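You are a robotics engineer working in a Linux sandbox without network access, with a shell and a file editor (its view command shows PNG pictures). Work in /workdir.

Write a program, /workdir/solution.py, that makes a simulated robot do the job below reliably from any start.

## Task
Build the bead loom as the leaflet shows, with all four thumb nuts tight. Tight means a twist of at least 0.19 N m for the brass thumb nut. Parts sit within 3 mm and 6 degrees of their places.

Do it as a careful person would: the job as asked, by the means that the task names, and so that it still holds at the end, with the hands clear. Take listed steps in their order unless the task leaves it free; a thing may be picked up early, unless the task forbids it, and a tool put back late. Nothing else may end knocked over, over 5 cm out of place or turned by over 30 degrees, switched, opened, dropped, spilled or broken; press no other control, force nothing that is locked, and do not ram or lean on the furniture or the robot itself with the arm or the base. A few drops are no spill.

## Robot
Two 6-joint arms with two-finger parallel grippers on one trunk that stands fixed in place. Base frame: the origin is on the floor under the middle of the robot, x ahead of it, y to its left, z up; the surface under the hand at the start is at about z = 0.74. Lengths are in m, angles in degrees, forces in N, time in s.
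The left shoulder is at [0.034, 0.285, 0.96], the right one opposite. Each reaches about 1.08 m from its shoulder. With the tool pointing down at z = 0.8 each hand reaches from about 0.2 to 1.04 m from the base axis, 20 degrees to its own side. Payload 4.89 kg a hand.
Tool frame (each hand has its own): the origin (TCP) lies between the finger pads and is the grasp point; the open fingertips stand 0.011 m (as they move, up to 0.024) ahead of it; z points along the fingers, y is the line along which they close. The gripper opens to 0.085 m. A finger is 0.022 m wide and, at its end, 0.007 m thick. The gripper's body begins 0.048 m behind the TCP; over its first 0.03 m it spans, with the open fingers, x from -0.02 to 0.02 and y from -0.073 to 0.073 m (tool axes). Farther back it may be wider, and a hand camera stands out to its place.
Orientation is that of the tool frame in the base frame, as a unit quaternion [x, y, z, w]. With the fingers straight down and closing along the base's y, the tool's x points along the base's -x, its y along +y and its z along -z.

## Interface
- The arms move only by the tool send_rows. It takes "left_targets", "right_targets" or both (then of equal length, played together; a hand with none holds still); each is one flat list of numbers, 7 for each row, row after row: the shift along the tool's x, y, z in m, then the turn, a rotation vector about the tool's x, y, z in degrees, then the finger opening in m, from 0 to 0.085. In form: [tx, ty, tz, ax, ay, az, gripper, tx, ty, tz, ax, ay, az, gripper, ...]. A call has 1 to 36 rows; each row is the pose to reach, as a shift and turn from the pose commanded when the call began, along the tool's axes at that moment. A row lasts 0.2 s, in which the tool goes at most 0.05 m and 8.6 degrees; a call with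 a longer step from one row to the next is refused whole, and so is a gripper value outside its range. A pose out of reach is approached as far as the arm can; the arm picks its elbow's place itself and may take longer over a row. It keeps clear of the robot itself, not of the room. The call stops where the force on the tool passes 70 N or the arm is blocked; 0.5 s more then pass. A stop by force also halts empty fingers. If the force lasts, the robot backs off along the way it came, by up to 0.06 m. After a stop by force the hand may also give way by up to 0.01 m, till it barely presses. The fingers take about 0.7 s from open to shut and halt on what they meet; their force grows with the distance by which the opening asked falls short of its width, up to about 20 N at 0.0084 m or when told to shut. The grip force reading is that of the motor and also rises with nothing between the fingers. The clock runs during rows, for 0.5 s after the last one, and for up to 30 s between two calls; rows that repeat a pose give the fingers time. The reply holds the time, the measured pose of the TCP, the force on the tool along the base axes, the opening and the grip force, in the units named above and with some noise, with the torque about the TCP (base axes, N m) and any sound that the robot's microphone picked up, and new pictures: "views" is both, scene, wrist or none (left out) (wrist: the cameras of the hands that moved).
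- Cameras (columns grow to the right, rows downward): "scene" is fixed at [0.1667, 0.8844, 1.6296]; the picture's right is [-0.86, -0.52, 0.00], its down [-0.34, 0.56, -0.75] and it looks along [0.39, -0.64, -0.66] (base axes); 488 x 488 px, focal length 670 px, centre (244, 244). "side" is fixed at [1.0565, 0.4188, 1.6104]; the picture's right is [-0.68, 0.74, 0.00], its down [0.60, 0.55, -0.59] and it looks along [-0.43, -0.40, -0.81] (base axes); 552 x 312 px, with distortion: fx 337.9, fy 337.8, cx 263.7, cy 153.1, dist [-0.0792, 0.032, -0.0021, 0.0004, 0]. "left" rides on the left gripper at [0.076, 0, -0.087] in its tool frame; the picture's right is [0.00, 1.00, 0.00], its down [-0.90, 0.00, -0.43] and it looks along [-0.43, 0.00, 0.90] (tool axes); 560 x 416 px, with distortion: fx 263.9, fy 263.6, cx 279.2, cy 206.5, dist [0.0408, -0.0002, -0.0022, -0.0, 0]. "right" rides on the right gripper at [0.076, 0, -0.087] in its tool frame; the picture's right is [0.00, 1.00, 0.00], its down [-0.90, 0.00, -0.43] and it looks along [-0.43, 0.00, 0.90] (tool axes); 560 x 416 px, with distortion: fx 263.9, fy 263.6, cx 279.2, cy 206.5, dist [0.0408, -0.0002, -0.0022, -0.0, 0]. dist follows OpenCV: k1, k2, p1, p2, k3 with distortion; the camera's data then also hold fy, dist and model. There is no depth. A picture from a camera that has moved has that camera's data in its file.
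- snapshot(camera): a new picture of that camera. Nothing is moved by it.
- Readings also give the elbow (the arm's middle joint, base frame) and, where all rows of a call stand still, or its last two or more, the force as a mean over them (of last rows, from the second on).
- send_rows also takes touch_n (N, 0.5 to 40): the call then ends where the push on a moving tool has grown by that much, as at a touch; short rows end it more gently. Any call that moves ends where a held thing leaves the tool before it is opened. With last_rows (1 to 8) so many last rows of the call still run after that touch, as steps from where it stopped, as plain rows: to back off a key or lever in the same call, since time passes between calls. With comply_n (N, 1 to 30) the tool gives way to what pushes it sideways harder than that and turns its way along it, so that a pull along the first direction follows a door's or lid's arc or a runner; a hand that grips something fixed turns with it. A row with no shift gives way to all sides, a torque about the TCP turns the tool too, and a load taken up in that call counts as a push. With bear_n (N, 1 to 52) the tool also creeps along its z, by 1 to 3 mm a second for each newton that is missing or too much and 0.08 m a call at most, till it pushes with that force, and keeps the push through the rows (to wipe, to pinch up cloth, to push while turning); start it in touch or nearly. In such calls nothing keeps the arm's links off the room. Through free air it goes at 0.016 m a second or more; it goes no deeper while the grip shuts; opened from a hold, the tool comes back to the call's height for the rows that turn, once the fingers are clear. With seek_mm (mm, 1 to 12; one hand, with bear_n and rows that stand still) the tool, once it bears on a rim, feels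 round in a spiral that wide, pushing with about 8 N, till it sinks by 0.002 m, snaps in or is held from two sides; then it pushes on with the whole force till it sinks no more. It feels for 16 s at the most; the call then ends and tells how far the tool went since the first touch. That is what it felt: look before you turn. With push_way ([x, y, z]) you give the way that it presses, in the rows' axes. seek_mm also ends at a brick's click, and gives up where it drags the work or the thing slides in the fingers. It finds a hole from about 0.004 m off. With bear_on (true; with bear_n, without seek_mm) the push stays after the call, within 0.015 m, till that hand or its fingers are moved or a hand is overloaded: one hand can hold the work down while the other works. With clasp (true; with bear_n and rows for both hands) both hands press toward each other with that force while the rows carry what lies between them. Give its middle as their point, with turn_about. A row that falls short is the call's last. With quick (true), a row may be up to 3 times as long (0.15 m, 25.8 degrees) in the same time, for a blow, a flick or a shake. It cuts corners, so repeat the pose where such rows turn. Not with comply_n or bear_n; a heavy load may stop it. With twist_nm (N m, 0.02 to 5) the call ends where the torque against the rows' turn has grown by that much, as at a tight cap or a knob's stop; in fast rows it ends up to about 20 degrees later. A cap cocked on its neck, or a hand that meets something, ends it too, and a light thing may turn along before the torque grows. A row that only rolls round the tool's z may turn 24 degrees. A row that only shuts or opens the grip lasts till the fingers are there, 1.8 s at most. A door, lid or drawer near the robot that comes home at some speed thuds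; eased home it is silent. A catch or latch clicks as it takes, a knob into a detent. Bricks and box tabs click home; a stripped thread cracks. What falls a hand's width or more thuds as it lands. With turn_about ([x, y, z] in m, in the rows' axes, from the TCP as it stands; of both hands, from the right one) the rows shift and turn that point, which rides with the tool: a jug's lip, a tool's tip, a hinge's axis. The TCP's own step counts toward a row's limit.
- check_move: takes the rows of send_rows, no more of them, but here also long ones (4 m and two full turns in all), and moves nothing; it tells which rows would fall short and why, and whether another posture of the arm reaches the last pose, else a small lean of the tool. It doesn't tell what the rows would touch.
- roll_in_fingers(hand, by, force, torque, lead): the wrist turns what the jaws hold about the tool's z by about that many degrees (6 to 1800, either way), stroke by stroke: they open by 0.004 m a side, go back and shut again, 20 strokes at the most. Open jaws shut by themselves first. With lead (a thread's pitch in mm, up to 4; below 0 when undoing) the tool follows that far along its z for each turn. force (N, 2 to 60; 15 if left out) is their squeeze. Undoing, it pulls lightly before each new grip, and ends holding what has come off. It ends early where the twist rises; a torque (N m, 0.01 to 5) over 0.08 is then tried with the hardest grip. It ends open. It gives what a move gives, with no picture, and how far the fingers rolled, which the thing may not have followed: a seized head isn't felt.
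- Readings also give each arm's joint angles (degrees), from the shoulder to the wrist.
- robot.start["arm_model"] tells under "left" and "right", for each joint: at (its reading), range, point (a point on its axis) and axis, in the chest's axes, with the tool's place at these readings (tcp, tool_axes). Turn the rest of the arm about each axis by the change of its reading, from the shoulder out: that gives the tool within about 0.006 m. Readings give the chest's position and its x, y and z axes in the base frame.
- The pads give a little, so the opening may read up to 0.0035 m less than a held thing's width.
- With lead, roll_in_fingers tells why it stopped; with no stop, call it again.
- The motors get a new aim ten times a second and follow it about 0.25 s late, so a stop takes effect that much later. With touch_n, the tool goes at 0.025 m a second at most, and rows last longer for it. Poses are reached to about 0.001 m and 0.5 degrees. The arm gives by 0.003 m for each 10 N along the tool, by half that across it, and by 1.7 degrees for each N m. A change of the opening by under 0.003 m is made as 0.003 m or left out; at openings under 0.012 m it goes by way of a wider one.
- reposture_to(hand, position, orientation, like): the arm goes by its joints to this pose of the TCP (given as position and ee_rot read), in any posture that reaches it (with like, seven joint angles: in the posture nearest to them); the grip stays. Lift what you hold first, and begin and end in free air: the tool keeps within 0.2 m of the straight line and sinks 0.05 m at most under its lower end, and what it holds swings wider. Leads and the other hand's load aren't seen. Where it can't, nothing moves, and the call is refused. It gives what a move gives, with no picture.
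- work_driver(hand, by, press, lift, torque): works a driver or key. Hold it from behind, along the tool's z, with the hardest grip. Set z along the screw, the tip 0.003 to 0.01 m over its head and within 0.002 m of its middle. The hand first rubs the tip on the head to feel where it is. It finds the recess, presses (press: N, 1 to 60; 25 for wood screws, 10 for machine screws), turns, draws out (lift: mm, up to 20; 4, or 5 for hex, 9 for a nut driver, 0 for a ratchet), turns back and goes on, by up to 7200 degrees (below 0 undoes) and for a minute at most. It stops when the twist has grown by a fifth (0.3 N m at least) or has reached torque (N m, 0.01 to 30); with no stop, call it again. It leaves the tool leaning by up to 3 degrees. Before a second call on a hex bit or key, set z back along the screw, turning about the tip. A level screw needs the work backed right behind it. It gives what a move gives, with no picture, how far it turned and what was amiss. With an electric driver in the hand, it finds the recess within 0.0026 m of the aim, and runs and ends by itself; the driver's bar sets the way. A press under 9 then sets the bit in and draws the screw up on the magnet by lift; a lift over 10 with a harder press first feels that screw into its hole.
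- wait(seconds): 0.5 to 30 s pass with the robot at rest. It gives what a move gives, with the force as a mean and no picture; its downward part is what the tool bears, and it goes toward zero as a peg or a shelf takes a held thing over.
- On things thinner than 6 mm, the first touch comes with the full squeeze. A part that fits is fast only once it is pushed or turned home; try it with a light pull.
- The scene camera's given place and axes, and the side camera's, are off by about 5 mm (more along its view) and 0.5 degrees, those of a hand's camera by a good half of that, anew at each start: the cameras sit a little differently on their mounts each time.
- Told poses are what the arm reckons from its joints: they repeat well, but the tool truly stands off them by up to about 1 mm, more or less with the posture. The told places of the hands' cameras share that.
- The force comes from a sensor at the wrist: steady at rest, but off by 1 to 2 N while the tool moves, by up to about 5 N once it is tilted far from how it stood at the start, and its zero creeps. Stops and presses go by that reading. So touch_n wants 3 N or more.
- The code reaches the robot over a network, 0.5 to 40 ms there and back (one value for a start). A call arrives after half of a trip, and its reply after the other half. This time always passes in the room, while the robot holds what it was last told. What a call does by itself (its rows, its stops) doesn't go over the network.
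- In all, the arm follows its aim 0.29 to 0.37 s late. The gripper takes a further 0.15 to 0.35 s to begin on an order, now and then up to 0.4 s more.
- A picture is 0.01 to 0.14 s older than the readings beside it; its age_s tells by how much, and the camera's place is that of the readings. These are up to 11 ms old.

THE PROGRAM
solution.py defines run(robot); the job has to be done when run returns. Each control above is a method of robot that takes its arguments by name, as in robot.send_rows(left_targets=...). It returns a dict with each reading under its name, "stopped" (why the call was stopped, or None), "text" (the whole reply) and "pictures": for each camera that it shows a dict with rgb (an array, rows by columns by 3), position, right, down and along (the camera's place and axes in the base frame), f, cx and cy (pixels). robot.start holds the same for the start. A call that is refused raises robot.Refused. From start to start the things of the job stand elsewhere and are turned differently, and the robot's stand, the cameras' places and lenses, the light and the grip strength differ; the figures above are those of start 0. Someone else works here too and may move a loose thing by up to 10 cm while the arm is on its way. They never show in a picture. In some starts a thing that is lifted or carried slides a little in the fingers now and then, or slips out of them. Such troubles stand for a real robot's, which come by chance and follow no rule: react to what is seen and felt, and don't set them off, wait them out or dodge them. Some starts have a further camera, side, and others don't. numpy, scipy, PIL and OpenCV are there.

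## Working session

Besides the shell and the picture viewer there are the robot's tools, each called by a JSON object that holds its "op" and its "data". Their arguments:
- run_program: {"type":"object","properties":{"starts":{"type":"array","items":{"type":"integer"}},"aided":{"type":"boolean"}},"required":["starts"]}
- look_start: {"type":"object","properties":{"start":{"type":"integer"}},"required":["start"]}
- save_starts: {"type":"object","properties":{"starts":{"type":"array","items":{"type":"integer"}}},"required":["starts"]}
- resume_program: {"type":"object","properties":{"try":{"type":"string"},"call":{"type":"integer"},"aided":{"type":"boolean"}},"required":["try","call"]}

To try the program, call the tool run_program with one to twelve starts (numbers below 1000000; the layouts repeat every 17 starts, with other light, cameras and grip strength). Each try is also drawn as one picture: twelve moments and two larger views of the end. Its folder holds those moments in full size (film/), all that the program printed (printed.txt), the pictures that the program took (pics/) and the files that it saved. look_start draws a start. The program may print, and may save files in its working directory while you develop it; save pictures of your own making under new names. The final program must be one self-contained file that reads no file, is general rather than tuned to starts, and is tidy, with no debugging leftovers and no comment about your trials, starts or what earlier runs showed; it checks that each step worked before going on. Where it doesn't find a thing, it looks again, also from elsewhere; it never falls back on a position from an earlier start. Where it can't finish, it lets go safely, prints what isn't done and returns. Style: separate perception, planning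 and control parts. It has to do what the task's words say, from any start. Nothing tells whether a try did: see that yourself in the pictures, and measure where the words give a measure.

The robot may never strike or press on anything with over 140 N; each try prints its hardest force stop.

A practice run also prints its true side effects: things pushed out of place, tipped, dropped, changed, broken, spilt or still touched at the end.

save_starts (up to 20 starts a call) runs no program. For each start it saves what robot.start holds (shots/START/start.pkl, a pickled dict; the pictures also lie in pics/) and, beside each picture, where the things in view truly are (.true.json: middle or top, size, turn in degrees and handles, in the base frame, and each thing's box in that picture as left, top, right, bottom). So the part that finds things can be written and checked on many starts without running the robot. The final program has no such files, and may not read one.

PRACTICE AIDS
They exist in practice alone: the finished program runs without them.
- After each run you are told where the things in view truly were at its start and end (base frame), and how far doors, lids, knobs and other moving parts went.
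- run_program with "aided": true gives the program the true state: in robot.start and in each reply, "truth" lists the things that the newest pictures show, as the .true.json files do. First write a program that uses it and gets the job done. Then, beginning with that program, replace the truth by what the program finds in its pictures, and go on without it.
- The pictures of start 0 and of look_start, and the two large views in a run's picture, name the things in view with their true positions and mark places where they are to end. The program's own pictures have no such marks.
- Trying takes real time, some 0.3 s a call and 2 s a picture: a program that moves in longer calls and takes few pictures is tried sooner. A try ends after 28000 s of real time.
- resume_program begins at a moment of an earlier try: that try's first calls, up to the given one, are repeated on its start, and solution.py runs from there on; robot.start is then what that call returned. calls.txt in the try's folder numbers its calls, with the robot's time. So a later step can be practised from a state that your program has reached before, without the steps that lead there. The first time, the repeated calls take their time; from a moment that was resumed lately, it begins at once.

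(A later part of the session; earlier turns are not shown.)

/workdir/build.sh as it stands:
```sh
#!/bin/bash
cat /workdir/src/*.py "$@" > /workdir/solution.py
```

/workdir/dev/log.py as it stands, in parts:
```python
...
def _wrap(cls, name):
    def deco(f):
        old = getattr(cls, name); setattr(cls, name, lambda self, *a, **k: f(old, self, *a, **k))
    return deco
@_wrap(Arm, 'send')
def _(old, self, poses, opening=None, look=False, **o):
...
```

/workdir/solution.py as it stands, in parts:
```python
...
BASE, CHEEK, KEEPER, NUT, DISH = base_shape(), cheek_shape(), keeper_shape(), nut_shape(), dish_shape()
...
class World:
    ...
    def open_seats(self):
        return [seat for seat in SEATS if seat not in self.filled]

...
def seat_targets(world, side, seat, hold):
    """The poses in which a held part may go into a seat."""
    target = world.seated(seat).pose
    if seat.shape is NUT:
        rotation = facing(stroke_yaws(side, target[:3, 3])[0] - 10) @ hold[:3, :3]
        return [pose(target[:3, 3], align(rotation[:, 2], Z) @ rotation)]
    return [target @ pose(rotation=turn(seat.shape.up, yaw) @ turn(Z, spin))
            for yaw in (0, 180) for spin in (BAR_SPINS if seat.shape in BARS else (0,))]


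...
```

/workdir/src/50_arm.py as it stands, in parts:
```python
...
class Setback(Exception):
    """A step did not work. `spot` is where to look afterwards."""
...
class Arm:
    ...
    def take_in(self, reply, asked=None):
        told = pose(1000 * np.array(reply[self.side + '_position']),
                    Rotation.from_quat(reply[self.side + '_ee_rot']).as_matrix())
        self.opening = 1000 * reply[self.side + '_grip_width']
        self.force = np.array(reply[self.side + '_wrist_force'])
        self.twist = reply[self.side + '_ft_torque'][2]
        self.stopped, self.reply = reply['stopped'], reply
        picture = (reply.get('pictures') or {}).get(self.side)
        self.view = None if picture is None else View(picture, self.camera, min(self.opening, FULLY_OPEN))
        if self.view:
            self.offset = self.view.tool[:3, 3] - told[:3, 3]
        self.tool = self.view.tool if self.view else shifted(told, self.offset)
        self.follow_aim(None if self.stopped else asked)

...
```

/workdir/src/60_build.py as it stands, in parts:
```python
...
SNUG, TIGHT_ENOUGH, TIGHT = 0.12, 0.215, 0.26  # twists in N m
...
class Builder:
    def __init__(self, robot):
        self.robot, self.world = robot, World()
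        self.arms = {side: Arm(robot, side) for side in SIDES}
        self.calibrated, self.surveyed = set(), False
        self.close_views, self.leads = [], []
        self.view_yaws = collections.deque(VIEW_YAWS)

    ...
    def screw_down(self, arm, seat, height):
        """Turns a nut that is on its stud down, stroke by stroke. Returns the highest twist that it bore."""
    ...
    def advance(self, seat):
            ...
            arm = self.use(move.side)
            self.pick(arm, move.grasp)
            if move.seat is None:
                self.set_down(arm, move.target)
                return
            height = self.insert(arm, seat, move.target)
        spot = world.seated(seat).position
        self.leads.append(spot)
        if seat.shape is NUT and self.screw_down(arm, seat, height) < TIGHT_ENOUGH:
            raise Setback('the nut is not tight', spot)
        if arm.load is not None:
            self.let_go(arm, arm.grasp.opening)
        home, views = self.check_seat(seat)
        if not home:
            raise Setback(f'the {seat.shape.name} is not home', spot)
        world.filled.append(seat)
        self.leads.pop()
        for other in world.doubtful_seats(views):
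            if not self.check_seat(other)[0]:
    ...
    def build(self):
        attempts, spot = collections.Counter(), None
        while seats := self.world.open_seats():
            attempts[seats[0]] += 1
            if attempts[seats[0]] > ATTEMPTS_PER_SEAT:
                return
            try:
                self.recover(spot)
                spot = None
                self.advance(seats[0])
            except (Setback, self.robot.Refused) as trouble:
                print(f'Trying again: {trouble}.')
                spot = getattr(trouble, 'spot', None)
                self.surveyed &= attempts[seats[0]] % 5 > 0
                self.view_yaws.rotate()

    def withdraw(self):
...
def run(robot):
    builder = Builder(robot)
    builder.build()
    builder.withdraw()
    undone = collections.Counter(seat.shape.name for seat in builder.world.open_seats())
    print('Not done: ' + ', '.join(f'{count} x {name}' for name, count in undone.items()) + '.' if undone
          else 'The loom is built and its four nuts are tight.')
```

```bash
cd /workdir
grep -h 'twist' runs/019_start*/log.txt | awk '{print $4 $5}' | tr '\n' ' '; echo; grep -v '   \.' runs/019_start27/log.txt | grep -B8 -A8 'not home' | cut -c1-200; cat src/00_head.py
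```

```text
twist0.329 twist0.304 twist0.269 twist0.292 twist0.308 twist0.329 twist0.307 twist0.264 twist0.278 twist0.273 twist0.303 twist0.292 twist0.309 twist0.263 twist0.283 twist0.309 twist0.328 twist0.292 twist0.323 twist0.267 twist0.271 twist0.275 twist0.284 twist0.281 twist0.280 twist0.295 twist0.284 twist0.293 twist0.287 twist0.297 twist0.266 twist0.296 twist0.249 twist0.270 twist0.256 twist0.261 
[  517 #167] PLAN 4 dish right seat cost 1.4 lean 0 w 50 open 64 yaw -4 tilt 0->0 endlean 0 at [ 483.2 -319.5  754.7] truth-est [-0.2  0.5  0.3] yaw -4.0 tilt 0
[  531 #170]  hover True [0. 0. 0.] 0.83
[  536 #172]  held  [ 0.3 -0.1 -0.1] pitch -0.5 0.45->0.52 w 50.2 truth-est [-0.2 -0.8  0.3] yaw -4.0 tilt 0
[  545 #175]  held  [ 0.2 -0.1 -0.3] pitch 0.1 0.50->0.51 w 50.2 truth-est [-0.6 -0.6  0. ] yaw -84.0 tilt 0
[  545 #175] DROP dish row 0 of 6
[  550 #178]  held SLID [ 0.2 -0.   9.1] pitch -0.4 0.14->0.53 w 50.2 truth-est [-1.  -0.2 -8.8] yaw -84.0 tilt 0
[  561 #182]  inserted 0.6 in 9 calls
[  577 #189]  SEATED 4 False 0.74 [2.  2.6 5. ] truth-est [ 1.4 -0.2  2.9] yaw -84.0 tilt 5
[  577 #189] SETBACK the dish is not home [556.6  24.2 767.1]
[  591 #193]  inspect [556.6  24.2] 210 missing [] 9s
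[  603 #196]  inspect [558.9  23.9] 120 missing [] 12s
[  603 #196] PLAN 4 dish left seat cost -27.6 lean 0 w 70 open 84 yaw 6 tilt 5->0 endlean 0 at [558.8  24.  770.1] truth-est [-0.8  0.  -0.1] yaw -84.0 tilt 5
[  614 #199]  hover True [-0.1  0.2 -0. ] 0.71
[  619 #201]  held  [-2.5  0.1  2.1] pitch -4.9 0.21->0.44 w 69.9 truth-est [-0.7  0.2 -0.1] yaw -84.0 tilt 5
[  626 #204]  held  [-0.2  0.1  0.4] pitch 0.0 0.51->0.57 w 69.9 truth-est [-2.9 -0.4  2.2] yaw -84.0 tilt 1
[  630 #206]  inserted 0.9 in 4 calls
[  646 #213]  SEATED 4 True 0.80 [0.4 0.9 0.4] truth-est [-0.4 -0.1  0.9] yaw -84.0 tilt 0
"""Builds the bead loom: cheeks, dish, spring bars, rollers, keepers and four tight thumb nuts.

Lengths are in millimetres and angles in degrees, except at the robot's own interface.
A pose is a 4 x 4 matrix that takes points from a thing's own frame to the base frame.
"""
import collections
import functools
import itertools
import math

import cv2
import numpy as np
from scipy import ndimage
from scipy.spatial import cKDTree
from scipy.spatial.transform import Rotation

X, Y, Z = np.eye(3)


# ============================================================================ geometry

def pose(position=(0, 0, 0), rotation=None):
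    matrix = np.eye(4)
    matrix[:3, 3] = position
    if rotation is not None:
        matrix[:3, :3] = rotation
    return matrix


def turn(axis, degrees):
    return Rotation.from_rotvec(np.asarray(axis, float) * math.radians(degrees)).as_matrix()


def inverse(matrix):
    return pose(-matrix[:3, :3].T @ matrix[:3, 3], matrix[:3, :3].T)


def place(matrix, points):
    return np.asarray(points, float) @ matrix[:3, :3].T + matrix[:3, 3]


def unit(vectors):
    vectors = np.asarray(vectors, float)
    return vectors / np.maximum(np.linalg.norm(vectors, axis=-1, keepdims=True), 1e-12)


def heading(vector):
    return math.degrees(math.atan2(vector[1], vector[0]))


def wrap(degrees, period=360.0):
    return (degrees + period / 2) % period - period / 2


def angle_between(a, b):
    return math.degrees(math.acos(np.clip(np.dot(unit(a), unit(b)), -1, 1)))


def twist_pose(twist):
    """The small motion that six numbers give: a shift, then a rotation vector in radians."""
    return pose(twist[:3], Rotation.from_rotvec(twist[3:]).as_matrix())


def pose_twist(matrix):
    return np.r_[matrix[:3, 3], Rotation.from_matrix(matrix[:3, :3]).as_rotvec()]


def gap_between(start, end):
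    """The distance and the angle from one pose to another."""
    twist = pose_twist(inverse(start) @ end)
    return np.linalg.norm(twist[:3]), math.degrees(np.linalg.norm(twist[3:]))


def shifted(matrix, shift):
    return pose(shift) @ matrix


def lifted(matrix, height):
    return shifted(matrix, height * Z)


def align(a, b):
    """The least rotation that takes direction a to direction b."""
    axis = np.cross(unit(a), unit(b))
    if np.linalg.norm(axis) < 1e-9:
        axis = np.cross(a, X if abs(unit(a)[0]) < 0.9 else Y)
    return turn(unit(axis), angle_between(a, b))


def signed_distance(*beyond):
    """The distance to a solid, below zero inside it, from how far points lie beyond it in each of its directions."""
    beyond = np.array(beyond)
    return np.sqrt((np.maximum(beyond, 0) ** 2).sum(0)) + np.minimum(beyond.max(0), 0)


class Box:
    def __init__(self, low, high):
        self.low, self.high = np.minimum(low, high).astype(float), np.maximum(low, high).astype(float)

    def span(self, eye, rays):
        """Where eye + t * ray enters and leaves the solid."""
        rays = np.where(np.abs(rays) < 1e-9, 1e-9, rays)
        a, b = (self.low - eye) / rays, (self.high - eye) / rays
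        return np.minimum(a, b).max(1), np.maximum(a, b).min(1)

    def distance(self, points):
        return signed_distance(*(np.maximum(low - along, along - high)
                                 for low, high, along in zip(self.low, self.high, points.T)))

    def corners(self):
        return np.array(list(itertools.product(*zip(self.low, self.high))))

    def shell(self):
        """Points all over the faces, closer together on a small box."""
        step = np.clip((self.high - self.low).max() / 11, 3, 12)
        axes = [np.linspace(low, high, 1 + math.ceil((high - low) / step)) for low, high in zip(self.low, self.high)]
        points = np.stack(np.meshgrid(*axes), -1).reshape(-1, 3)
        return points[self.distance(points) > -0.01]


class Cylinder:
    """A round solid along z."""

    def __init__(self, radius, low, high, at=(0, 0)):
        self.radius, self.low, self.high, self.at = radius, low, high, np.array(at, float)

    def span(self, eye, rays):
        rays = np.where(np.abs(rays) < 1e-6, 1e-6, rays)
        flat, start = rays[:, :2], eye[..., :2] - self.at
        a, b = (flat ** 2).sum(1), (flat * start).sum(1)
        root = b * b - a * ((start ** 2).sum(-1) - self.radius ** 2)
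        half = np.sqrt(np.maximum(root, 0))
        c, d = (self.low - eye[..., 2]) / rays[:, 2], (self.high - eye[..., 2]) / rays[:, 2]
        enter = np.maximum((-b - half) / a, np.minimum(c, d))
        leave = np.minimum((-b + half) / a, np.maximum(c, d))
        return np.where(root > 0, enter, np.inf), leave

    def distance(self, points):
        x, y, z = points.T
        return signed_distance(np.hypot(x - self.at[0], y - self.at[1]) - self.radius,
                               np.maximum(self.low - z, z - self.high))

    def corners(self, rings=2):
        rim = np.linspace(0, 2 * np.pi, 16, endpoint=False)
        ring = self.at + self.radius * np.c_[np.cos(rim), np.sin(rim)]
        return np.vstack([np.c_[ring, np.full(16, z)] for z in np.linspace(self.low, self.high, rings)])

    def shell(self):
        return self.corners(1 + math.ceil((self.high - self.low) / 5))
```

```bash
cd /workdir && sed -n '1,/^class Edges/p' src/20_view.py; sed -n '/^def fit/,$p' src/20_view.py
```

```text
# ============================================================================ perception: pictures

HUE_GAIN, STEEL_GAIN = 3.0, 300.0


def ramp(values, zero, one):
    return np.clip((values - zero) / (one - zero), 0, 1)


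def sample(image, pixels, border=0.0):
    """The image's values at pixel positions, of any array shape."""
    flat = np.asarray(pixels, np.float32).reshape(-1, 2)
    grid = np.pad(flat, ((0, -len(flat) % 1000), (0, 0))).reshape(-1, 1000, 2)
    if not len(flat):
        return np.zeros(pixels.shape[:-1] + image.shape[2:], np.float32)
    values = cv2.remap(image, grid, None, cv2.INTER_LINEAR, borderValue=(border,) * 4)
    return values.reshape((-1,) + image.shape[2:])[:len(flat)].reshape(pixels.shape[:-1] + image.shape[2:])


class Camera:
    """What is learnt about a hand's camera: how it and its arm stand off their told places, and its colour cast."""

    def __init__(self):
        self.error, self.bias = np.eye(4), np.zeros(3)
        self.cast = np.array([0.04, -0.29])


def told_camera_pose(picture):
    left, _, right = np.linalg.svd(np.c_[picture['right'], picture['down'], picture['along']])
    return pose(1000 * np.asarray(picture['position']), left @ right)


class View:
    """One picture of a hand's camera."""

    def __init__(self, picture, camera, opening):
        self.camera, self.opening = camera, opening
        self.told = told_camera_pose(picture)
        self.hand_shape = hand_shape(opening)
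        self.focal = np.array([picture['f'], picture.get('fy', picture['f'])], float)
        self.centre = np.array([picture['cx'], picture['cy']], float)
        self.distortion = np.asarray(picture.get('dist', np.zeros(5)), float)
        self.rgb = np.asarray(picture['rgb'])
        self.size = np.array(self.rgb.shape[1::-1])
        self.materials = {}

    @property
    def pose(self):
        return shifted(self.told, self.camera.bias) @ self.camera.error

    @property
    def tool(self):
        return shifted(self.told, self.camera.bias) @ inverse(CAMERA_MOUNT)

    @property
    def hand(self):
        return Thing(self.hand_shape, self.tool)

    @property
    def eye(self):
        return self.pose[:3, 3]

    def project(self, points):
        """Pixel positions; points behind or far beside the camera land outside the picture."""
        local = place(inverse(self.pose), points)
        depth = np.maximum(local[..., 2], 1e-3)
        x, y = np.clip(local[..., 0] / depth, -3, 3), np.clip(local[..., 1] / depth, -3, 3)
        k1, k2, p1, p2, k3 = self.distortion
        r2 = x * x + y * y
        radial = 1 + r2 * (k1 + r2 * (k2 + r2 * k3))
        bent = np.stack([x * radial + 2 * p1 * x * y + p2 * (r2 + 2 * x * x),
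                         y * radial + p1 * (r2 + 2 * y * y) + 2 * p2 * x * y], -1)
        return bent * self.focal + self.centre

    def inside(self, pixels, margin=5):
        return ((pixels > margin) & (pixels < self.size - 1 - margin)).all(-1)

    def smooth(self):
        return cv2.GaussianBlur(self.rgb.astype(np.float32), (0, 0), 0.7)

    def slopes(self):
        """Changes along columns and rows: of colour, where hue counts more than mere shade, and last of blueness."""
        hue = (self.smooth + 10) / np.linalg.norm(self.smooth + 10, axis=2, keepdims=True)
        blueness = np.log(self.smooth + 8) @ np.float32((0.4, -1.4, 1.0))
        slopes = []
        for way in ((1, 0), (0, 1)):
            colour, blue = (cv2.Scharr(image, cv2.CV_32F, *way) / 32 for image in (self.smooth, blueness))
            shade = hue * (colour * hue).sum(2, keepdims=True)
            slopes.append(np.dstack([HUE_GAIN * (colour - shade) + 0.9 * shade, STEEL_GAIN * blue]))
        return slopes

    def clear(self):
        """1 where the picture shows the room, 0 where the hand is in the way."""
        return self.beside([self.hand])

    def beside(self, things):
        """1 where the picture shows none of the things, else 0."""
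        mask = np.zeros(self.rgb.shape[:2], np.uint8)
        for thing in things:
            for solid in thing.shape.solids:
                points = place(thing.pose, solid.shell)
                points = points[(points - self.eye) @ self.pose[:3, 2] > 5]
                if len(points):
                    cv2.fillConvexPoly(mask, cv2.convexHull(np.round(self.project(points)).astype(np.int32)), 1)
        return 1 - cv2.dilate(mask, np.ones((7, 7), np.uint8)).astype(np.float32)

    def tint(self):
        """Per pixel: log red over green, log blue over green, and log brightness against the room's."""
        red, green, blue = np.log(self.smooth + 4).transpose(2, 0, 1)
        return np.dstack([red - green, blue - green, green - np.median(green[self.clear > 0])])

    def material(self, name):
        """How much each pixel looks like a material, from 0 to 1."""
        key = (name, *self.camera.cast)
        if key not in self.materials:
            self.materials[key] = self.classify(name)
        return self.materials[key]

    def classify(self, name):
        red, blue, light = (self.tint - np.r_[self.camera.cast, 0]).astype(np.float32).transpose(2, 0, 1)
        cool = blue + 0.6 * red
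        return {
            'mat': lambda: ramp(red, -0.02, -0.09) * ramp(red, -0.36, -0.28) * ramp(cool, 0.14, 0.08),
            'table': lambda: ramp(red - blue, 0.25, 0.35),
            'paper': lambda: cv2.morphologyEx(
                cv2.medianBlur(ramp(np.abs(red), 0.12, 0.07) * ramp(blue, 0.04, 0.1) * ramp(light, -0.15, 0.05), 3),
                cv2.MORPH_CLOSE, np.ones((45, 45), np.uint8)),
            'red wood': lambda: ramp(red, 0.37, 0.47) * ramp(cool, -0.2, -0.1) * ramp(blue, -0.03, -0.11),
            'dark wood': lambda: ramp(light, -0.4, -0.75) * ramp(cool, 0.08, 0.16) * ramp(red, 0.12, 0.22)
            * ramp(blue, -0.2, -0.1),
            'teal': lambda: ramp(red - 0.5 * blue, -0.27, -0.36),
            'brass': lambda: ramp(cool, -0.12, -0.24),
            'steel': lambda: cv2.morphologyEx(ramp(cool, 0.05, 0.15) * ramp(red, 0.26, 0.16) * ramp(red, -0.2, -0.1),
                                              cv2.MORPH_TOPHAT, np.ones((29, 29), np.uint8)),
        }[name]()


def hidden(points, eye, things):
    """Which of the points the things hide from an eye; a point on a surface is not hidden by it."""
    covered = np.zeros(len(points), bool)
    if not len(points):
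        return covered
    reach = np.linalg.norm(points - eye, axis=1)
    rays = (points - eye) / reach[:, None]
    for thing in things:
        toward = thing.position - eye
        along = rays @ toward
        near = np.flatnonzero((toward @ toward - along ** 2 < thing.shape.radius ** 2)
                              & (along - thing.shape.radius < reach) & ~covered)
        if len(near):
            local_eye, local_rays = place(inverse(thing.pose), eye), rays[near] @ thing.pose[:3, :3]
            for solid in thing.shape.opaque:
                enter, leave = solid.span(local_eye, local_rays)
                covered[near] |= (np.minimum(leave, reach[near]) - enter > 3.0) & (leave > 0) \
                    | (leave - enter > 0.3) & (leave > 0) & (enter < reach[near] - 8)
    return covered


def crowded(pixels, along, points, tangents, outer, gap=2.8):
    """Which samples lie too close to another edge in the picture to be told from it."""
    pairs = cKDTree(pixels).query_pairs(5.0, output_type='ndarray')
    i, j = np.vstack([pairs, pairs[:, ::-1]]).T
    apart = pixels[j] - pixels[i]
    across = np.abs(apart[:, 0] * along[i, 1] - apart[:, 1] * along[i, 0])
    other_edge = np.linalg.norm(np.cross(points[j] - points[i], tangents[i]), axis=1) > 0.75
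    other_edge &= np.abs((tangents[i] * tangents[j]).sum(1)) > 0.97
    clash = (across < gap) & (np.abs((along[i] * along[j]).sum(1)) > 0.8) & other_edge & (outer[j] | ~outer[i])
    return np.isin(np.arange(len(pixels)), i[clash])


class Edges:
def fit(thing, views, others=(), spread=FLAT, reaches=(5, 3, 2, 1.5), axes=None):
    """Moves a thing so that its edges lie on those of the views."""
    frame = pose(thing.position, axes)
    held, twist = inverse(frame) @ thing.pose, np.zeros(6)
    for reach in reaches:
        seen = [Edges(thing, view, [view.hand, *others]).measure(reach) for view in views]
        for _ in range(3):
            normal, pull = np.diag(spread ** -2.0), -twist / spread ** 2
            for edges in seen:
                residual, points, gradient = edges.misfit(thing.pose)
                rows = motion_rows(points, gradient, pose(thing.position, axes))
                weight = robust_weights(residual, edges.weight, reach)
                normal, pull = normal + rows.T @ (rows * weight[:, None]), pull - rows.T @ (residual * weight)
            twist = twist + np.linalg.solve(normal, pull)
            thing.pose = frame @ twist_pose(twist) @ held
    return Match(thing, views, others)


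class Match:
    """How well the views bear out a thing at its pose."""

    def __init__(self, thing, views, others=()):
        seen = [Edges(thing, view, [view.hand, *others]).measure(2) for view in views]
        agreed = sum(edges.agreement() @ edges.plain for edges in seen)
        self.shown = sum(edges.plain.sum() for edges in seen)
        self.share = agreed / max(self.shown, 15)
        self.evidence = agreed - 0.35 * self.shown


def rough_camera_shift(views):
    """The shift of a camera on its hand that best lays the edges of the finger pads on edges of the views."""
    across = np.arange(-9, 9.1, 0.75)
    shifts = np.array(list(itertools.product(across, across, np.arange(-13.5, 14, 1.5))))
    score = -0.1 * (shifts ** 2) @ (1, 1, 0.4)
    for view in views:
        edges = Edges(Thing(pads_shape(view.opening), view.tool), view, [])
        pixels = view.project(place(view.tool, edges.local) - (shifts @ view.pose[:3, :3].T)[:, None])
        slope = sum(sample(image, pixels) * edges.normal[:, k:k + 1] for k, image in enumerate(view.slopes))
        score += ramp(np.linalg.norm(slope[..., :3], axis=2), 1, 10).sum(1)
    return shifts[score.argmax()]


def calibrate(camera, views, base, reaches=(9, 6, 4, 3, 2, 1.5)):
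    """Finds how a camera sits on its hand, from the finger pads and from the base in several views."""
    spread = np.r_[looseness((20, 20, 5), (0.05, 0.05, 10)), looseness(4, 0.3)]
    start, twist = base.pose, np.zeros(12)
    camera.error = np.eye(4)
    twist[6:9] = rough_camera_shift(views)
    camera.error = twist_pose(twist[6:])
    pads = [Thing(pads_shape(view.opening), view.tool) for view in views]
    for reach in reaches:
        seen = [(base, Edges(base, view, [view.hand]).measure(reach)) for view in views]
        seen += [(pad, Edges(pad, view, []).measure(min(3, 1.5 * reach))) for pad, view in zip(pads, views)]
        for _ in range(3):
            normal, pull = np.diag(spread ** -2.0), -twist / spread ** 2
            for thing, edges in seen:
                residual, points, gradient = edges.misfit(thing.pose)
                rows = np.c_[motion_rows(points, gradient, base.pose) * (thing is base),
                             -motion_rows(points, gradient, edges.view.pose)]
                weight = robust_weights(residual, edges.weight, reach) * (1 if thing is base else 0.5)
                normal, pull = normal + rows.T @ (rows * weight[:, None]), pull - rows.T @ (residual * weight)
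            twist = twist + np.linalg.solve(normal, pull)
            base.pose, camera.error = start @ twist_pose(twist[:6]), twist_pose(twist[6:])
    return Match(base, views)


def balance_colours(camera, views, base):
    """Takes the camera's colour cast from the base's wood and the mat round it."""
    along = np.linspace(-140, 140, 29)
    tints = []
    for across, z in (((-20, -10, 0, 10, 20), BASE_TOP), ((-90, -80, 80, 90), 0)):
        points = place(base.pose, [(x, y, z) for x in along for y in across])
        found = []
        for view in views:
            pixels = view.project(points)
            shown = (sample(view.clear, pixels) > 0.99) & ~hidden(points, view.eye, [base])
            found.append(sample(view.tint, pixels[shown])[:, :2])
        tints.append(np.median(np.vstack(found), axis=0))
    wood, mat = tints
    camera.cast = (wood + mat) / 2 if wood[0] - mat[0] > 0.18 else wood - (0.16, -0.11)
```

```bash
cd /workdir && python - <<'E'
def rep(a,b):
    global s
    assert s.count(a)==1,(a,s.count(a)); s=s.replace(a,b)
p='src/50_arm.py'; s=open(p).read()
rep("""        self.force = np.array(reply[self.side + '_wrist_force'])
        self.twist = reply[self.side + '_ft_torque'][2]
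        self.stopped, self.reply = reply['stopped'], reply
""","""        self.twist, self.stopped = reply[self.side + '_ft_torque'][2], reply['stopped']
""")
open(p,'w').write(s)
p='dev/log.py'; s=open(p).read()
rep("@_wrap(Arm, 'send')","""@_wrap(Arm, 'take_in')
def _(old, self, reply, asked=None):
    self.reply, self.force = reply, np.array(reply[self.side + '_wrist_force']); old(self, reply, asked)
@_wrap(Arm, 'send')""")
open(p,'w').write(s)
p='src/60_build.py'; s=open(p).read()
rep("        self.close_views, self.leads = [], []\n","        self.close_views, self.leads, self.twists = [], [], {}\n")
rep("""        if seat.shape is NUT and self.screw_down(arm, seat, height) < TIGHT_ENOUGH:
            raise Setback('the nut is not tight', spot)
""","""        if seat.shape is NUT:
            self.twists[seat] = self.screw_down(arm, seat, height)
            if self.twists[seat] < TIGHT_ENOUGH:
                raise Setback('the nut is not tight', spot)
""")
rep("""    builder.build()
    builder.withdraw()
    undone = collections.Counter(seat.shape.name for seat in builder.world.open_seats())
    print('Not done: ' + ', '.join(f'{count} x {name}' for name, count in undone.items()) + '.' if undone
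          else 'The loom is built and its four nuts are tight.')
""","""    builder.build()
    builder.withdraw()
    undone = collections.Counter(seat.shape.name for seat in builder.world.open_seats())
    if undone:
        print(f"Not done: {', '.join(f'{count} x {name}' for name, count in undone.items())}.")
    else:
        print(f"The loom is built; its nuts bore {', '.join(f'{twist:.2f}' for twist in builder.twists.values())} N m.")
""")
rep("""            except (Setback, self.robot.Refused) as trouble:
                print(f'Trying again""","""            except (Setback, self.robot.Refused, ValueError) as trouble:  # ValueError: views that bear no fit
                print(f'Trying again""")
open(p,'w').write(s)
E
./build.sh && python - <<'E'
import ast,re,collections
src=open('/workdir/solution.py').read(); t=ast.parse(src)
words=collections.Counter(re.findall(r'[A-Za-z_]\w*',src))
names=set()
for n in ast.walk(t):
    if isinstance(n,(ast.FunctionDef,ast.ClassDef)): names.add(n.name)
    elif isinstance(n,ast.Name) and isinstance(n.ctx,ast.Store): names.add(n.id)
    elif isinstance(n,ast.Attribute) and isinstance(n.ctx,ast.Store): names.add(n.attr)
    elif isinstance(n,ast.arg): names.add(n.arg)
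print('once:',[n for n in names if words[n]==1])
attrs={n.attr for n in ast.walk(t) if isinstance(n,ast.Attribute) and isinstance(n.ctx,ast.Store)}-{n.attr for n in ast.walk(t) if isinstance(n,ast.Attribute) and isinstance(n.ctx,ast.Load)}
print('stored only:',attrs)
for f in ast.walk(t):
    if isinstance(f,ast.FunctionDef):
        st={n.id for n in ast.walk(f) if isinstance(n,ast.Name) and isinstance(n.ctx,ast.Store)}|{a.arg for a in f.args.args}
        ld={n.id for n in ast.walk(f) if isinstance(n,ast.Name) and isinstance(n.ctx,ast.Load)}
        u=st-ld-{'_','self'}
        if u: print(f.name,u)
print([i+1 for i,l in enumerate(src.split('\n')) if len(l)>120], len(src.split('\n')))
E
grep -h SOUND runs/01[5-9]*/log.txt | awk '{$1="";$2="";$3="";print}' | sed 's/.*heard/heard/' | sort | uniq -c
```

```text
once: ['run']
stored only: {'spot'}
[] 2119
     32 heard: thud
```

```bash
cd /workdir && cp solution.py old/solution_026.py && cp -r src old/src_026
```

```text
(no output)
```

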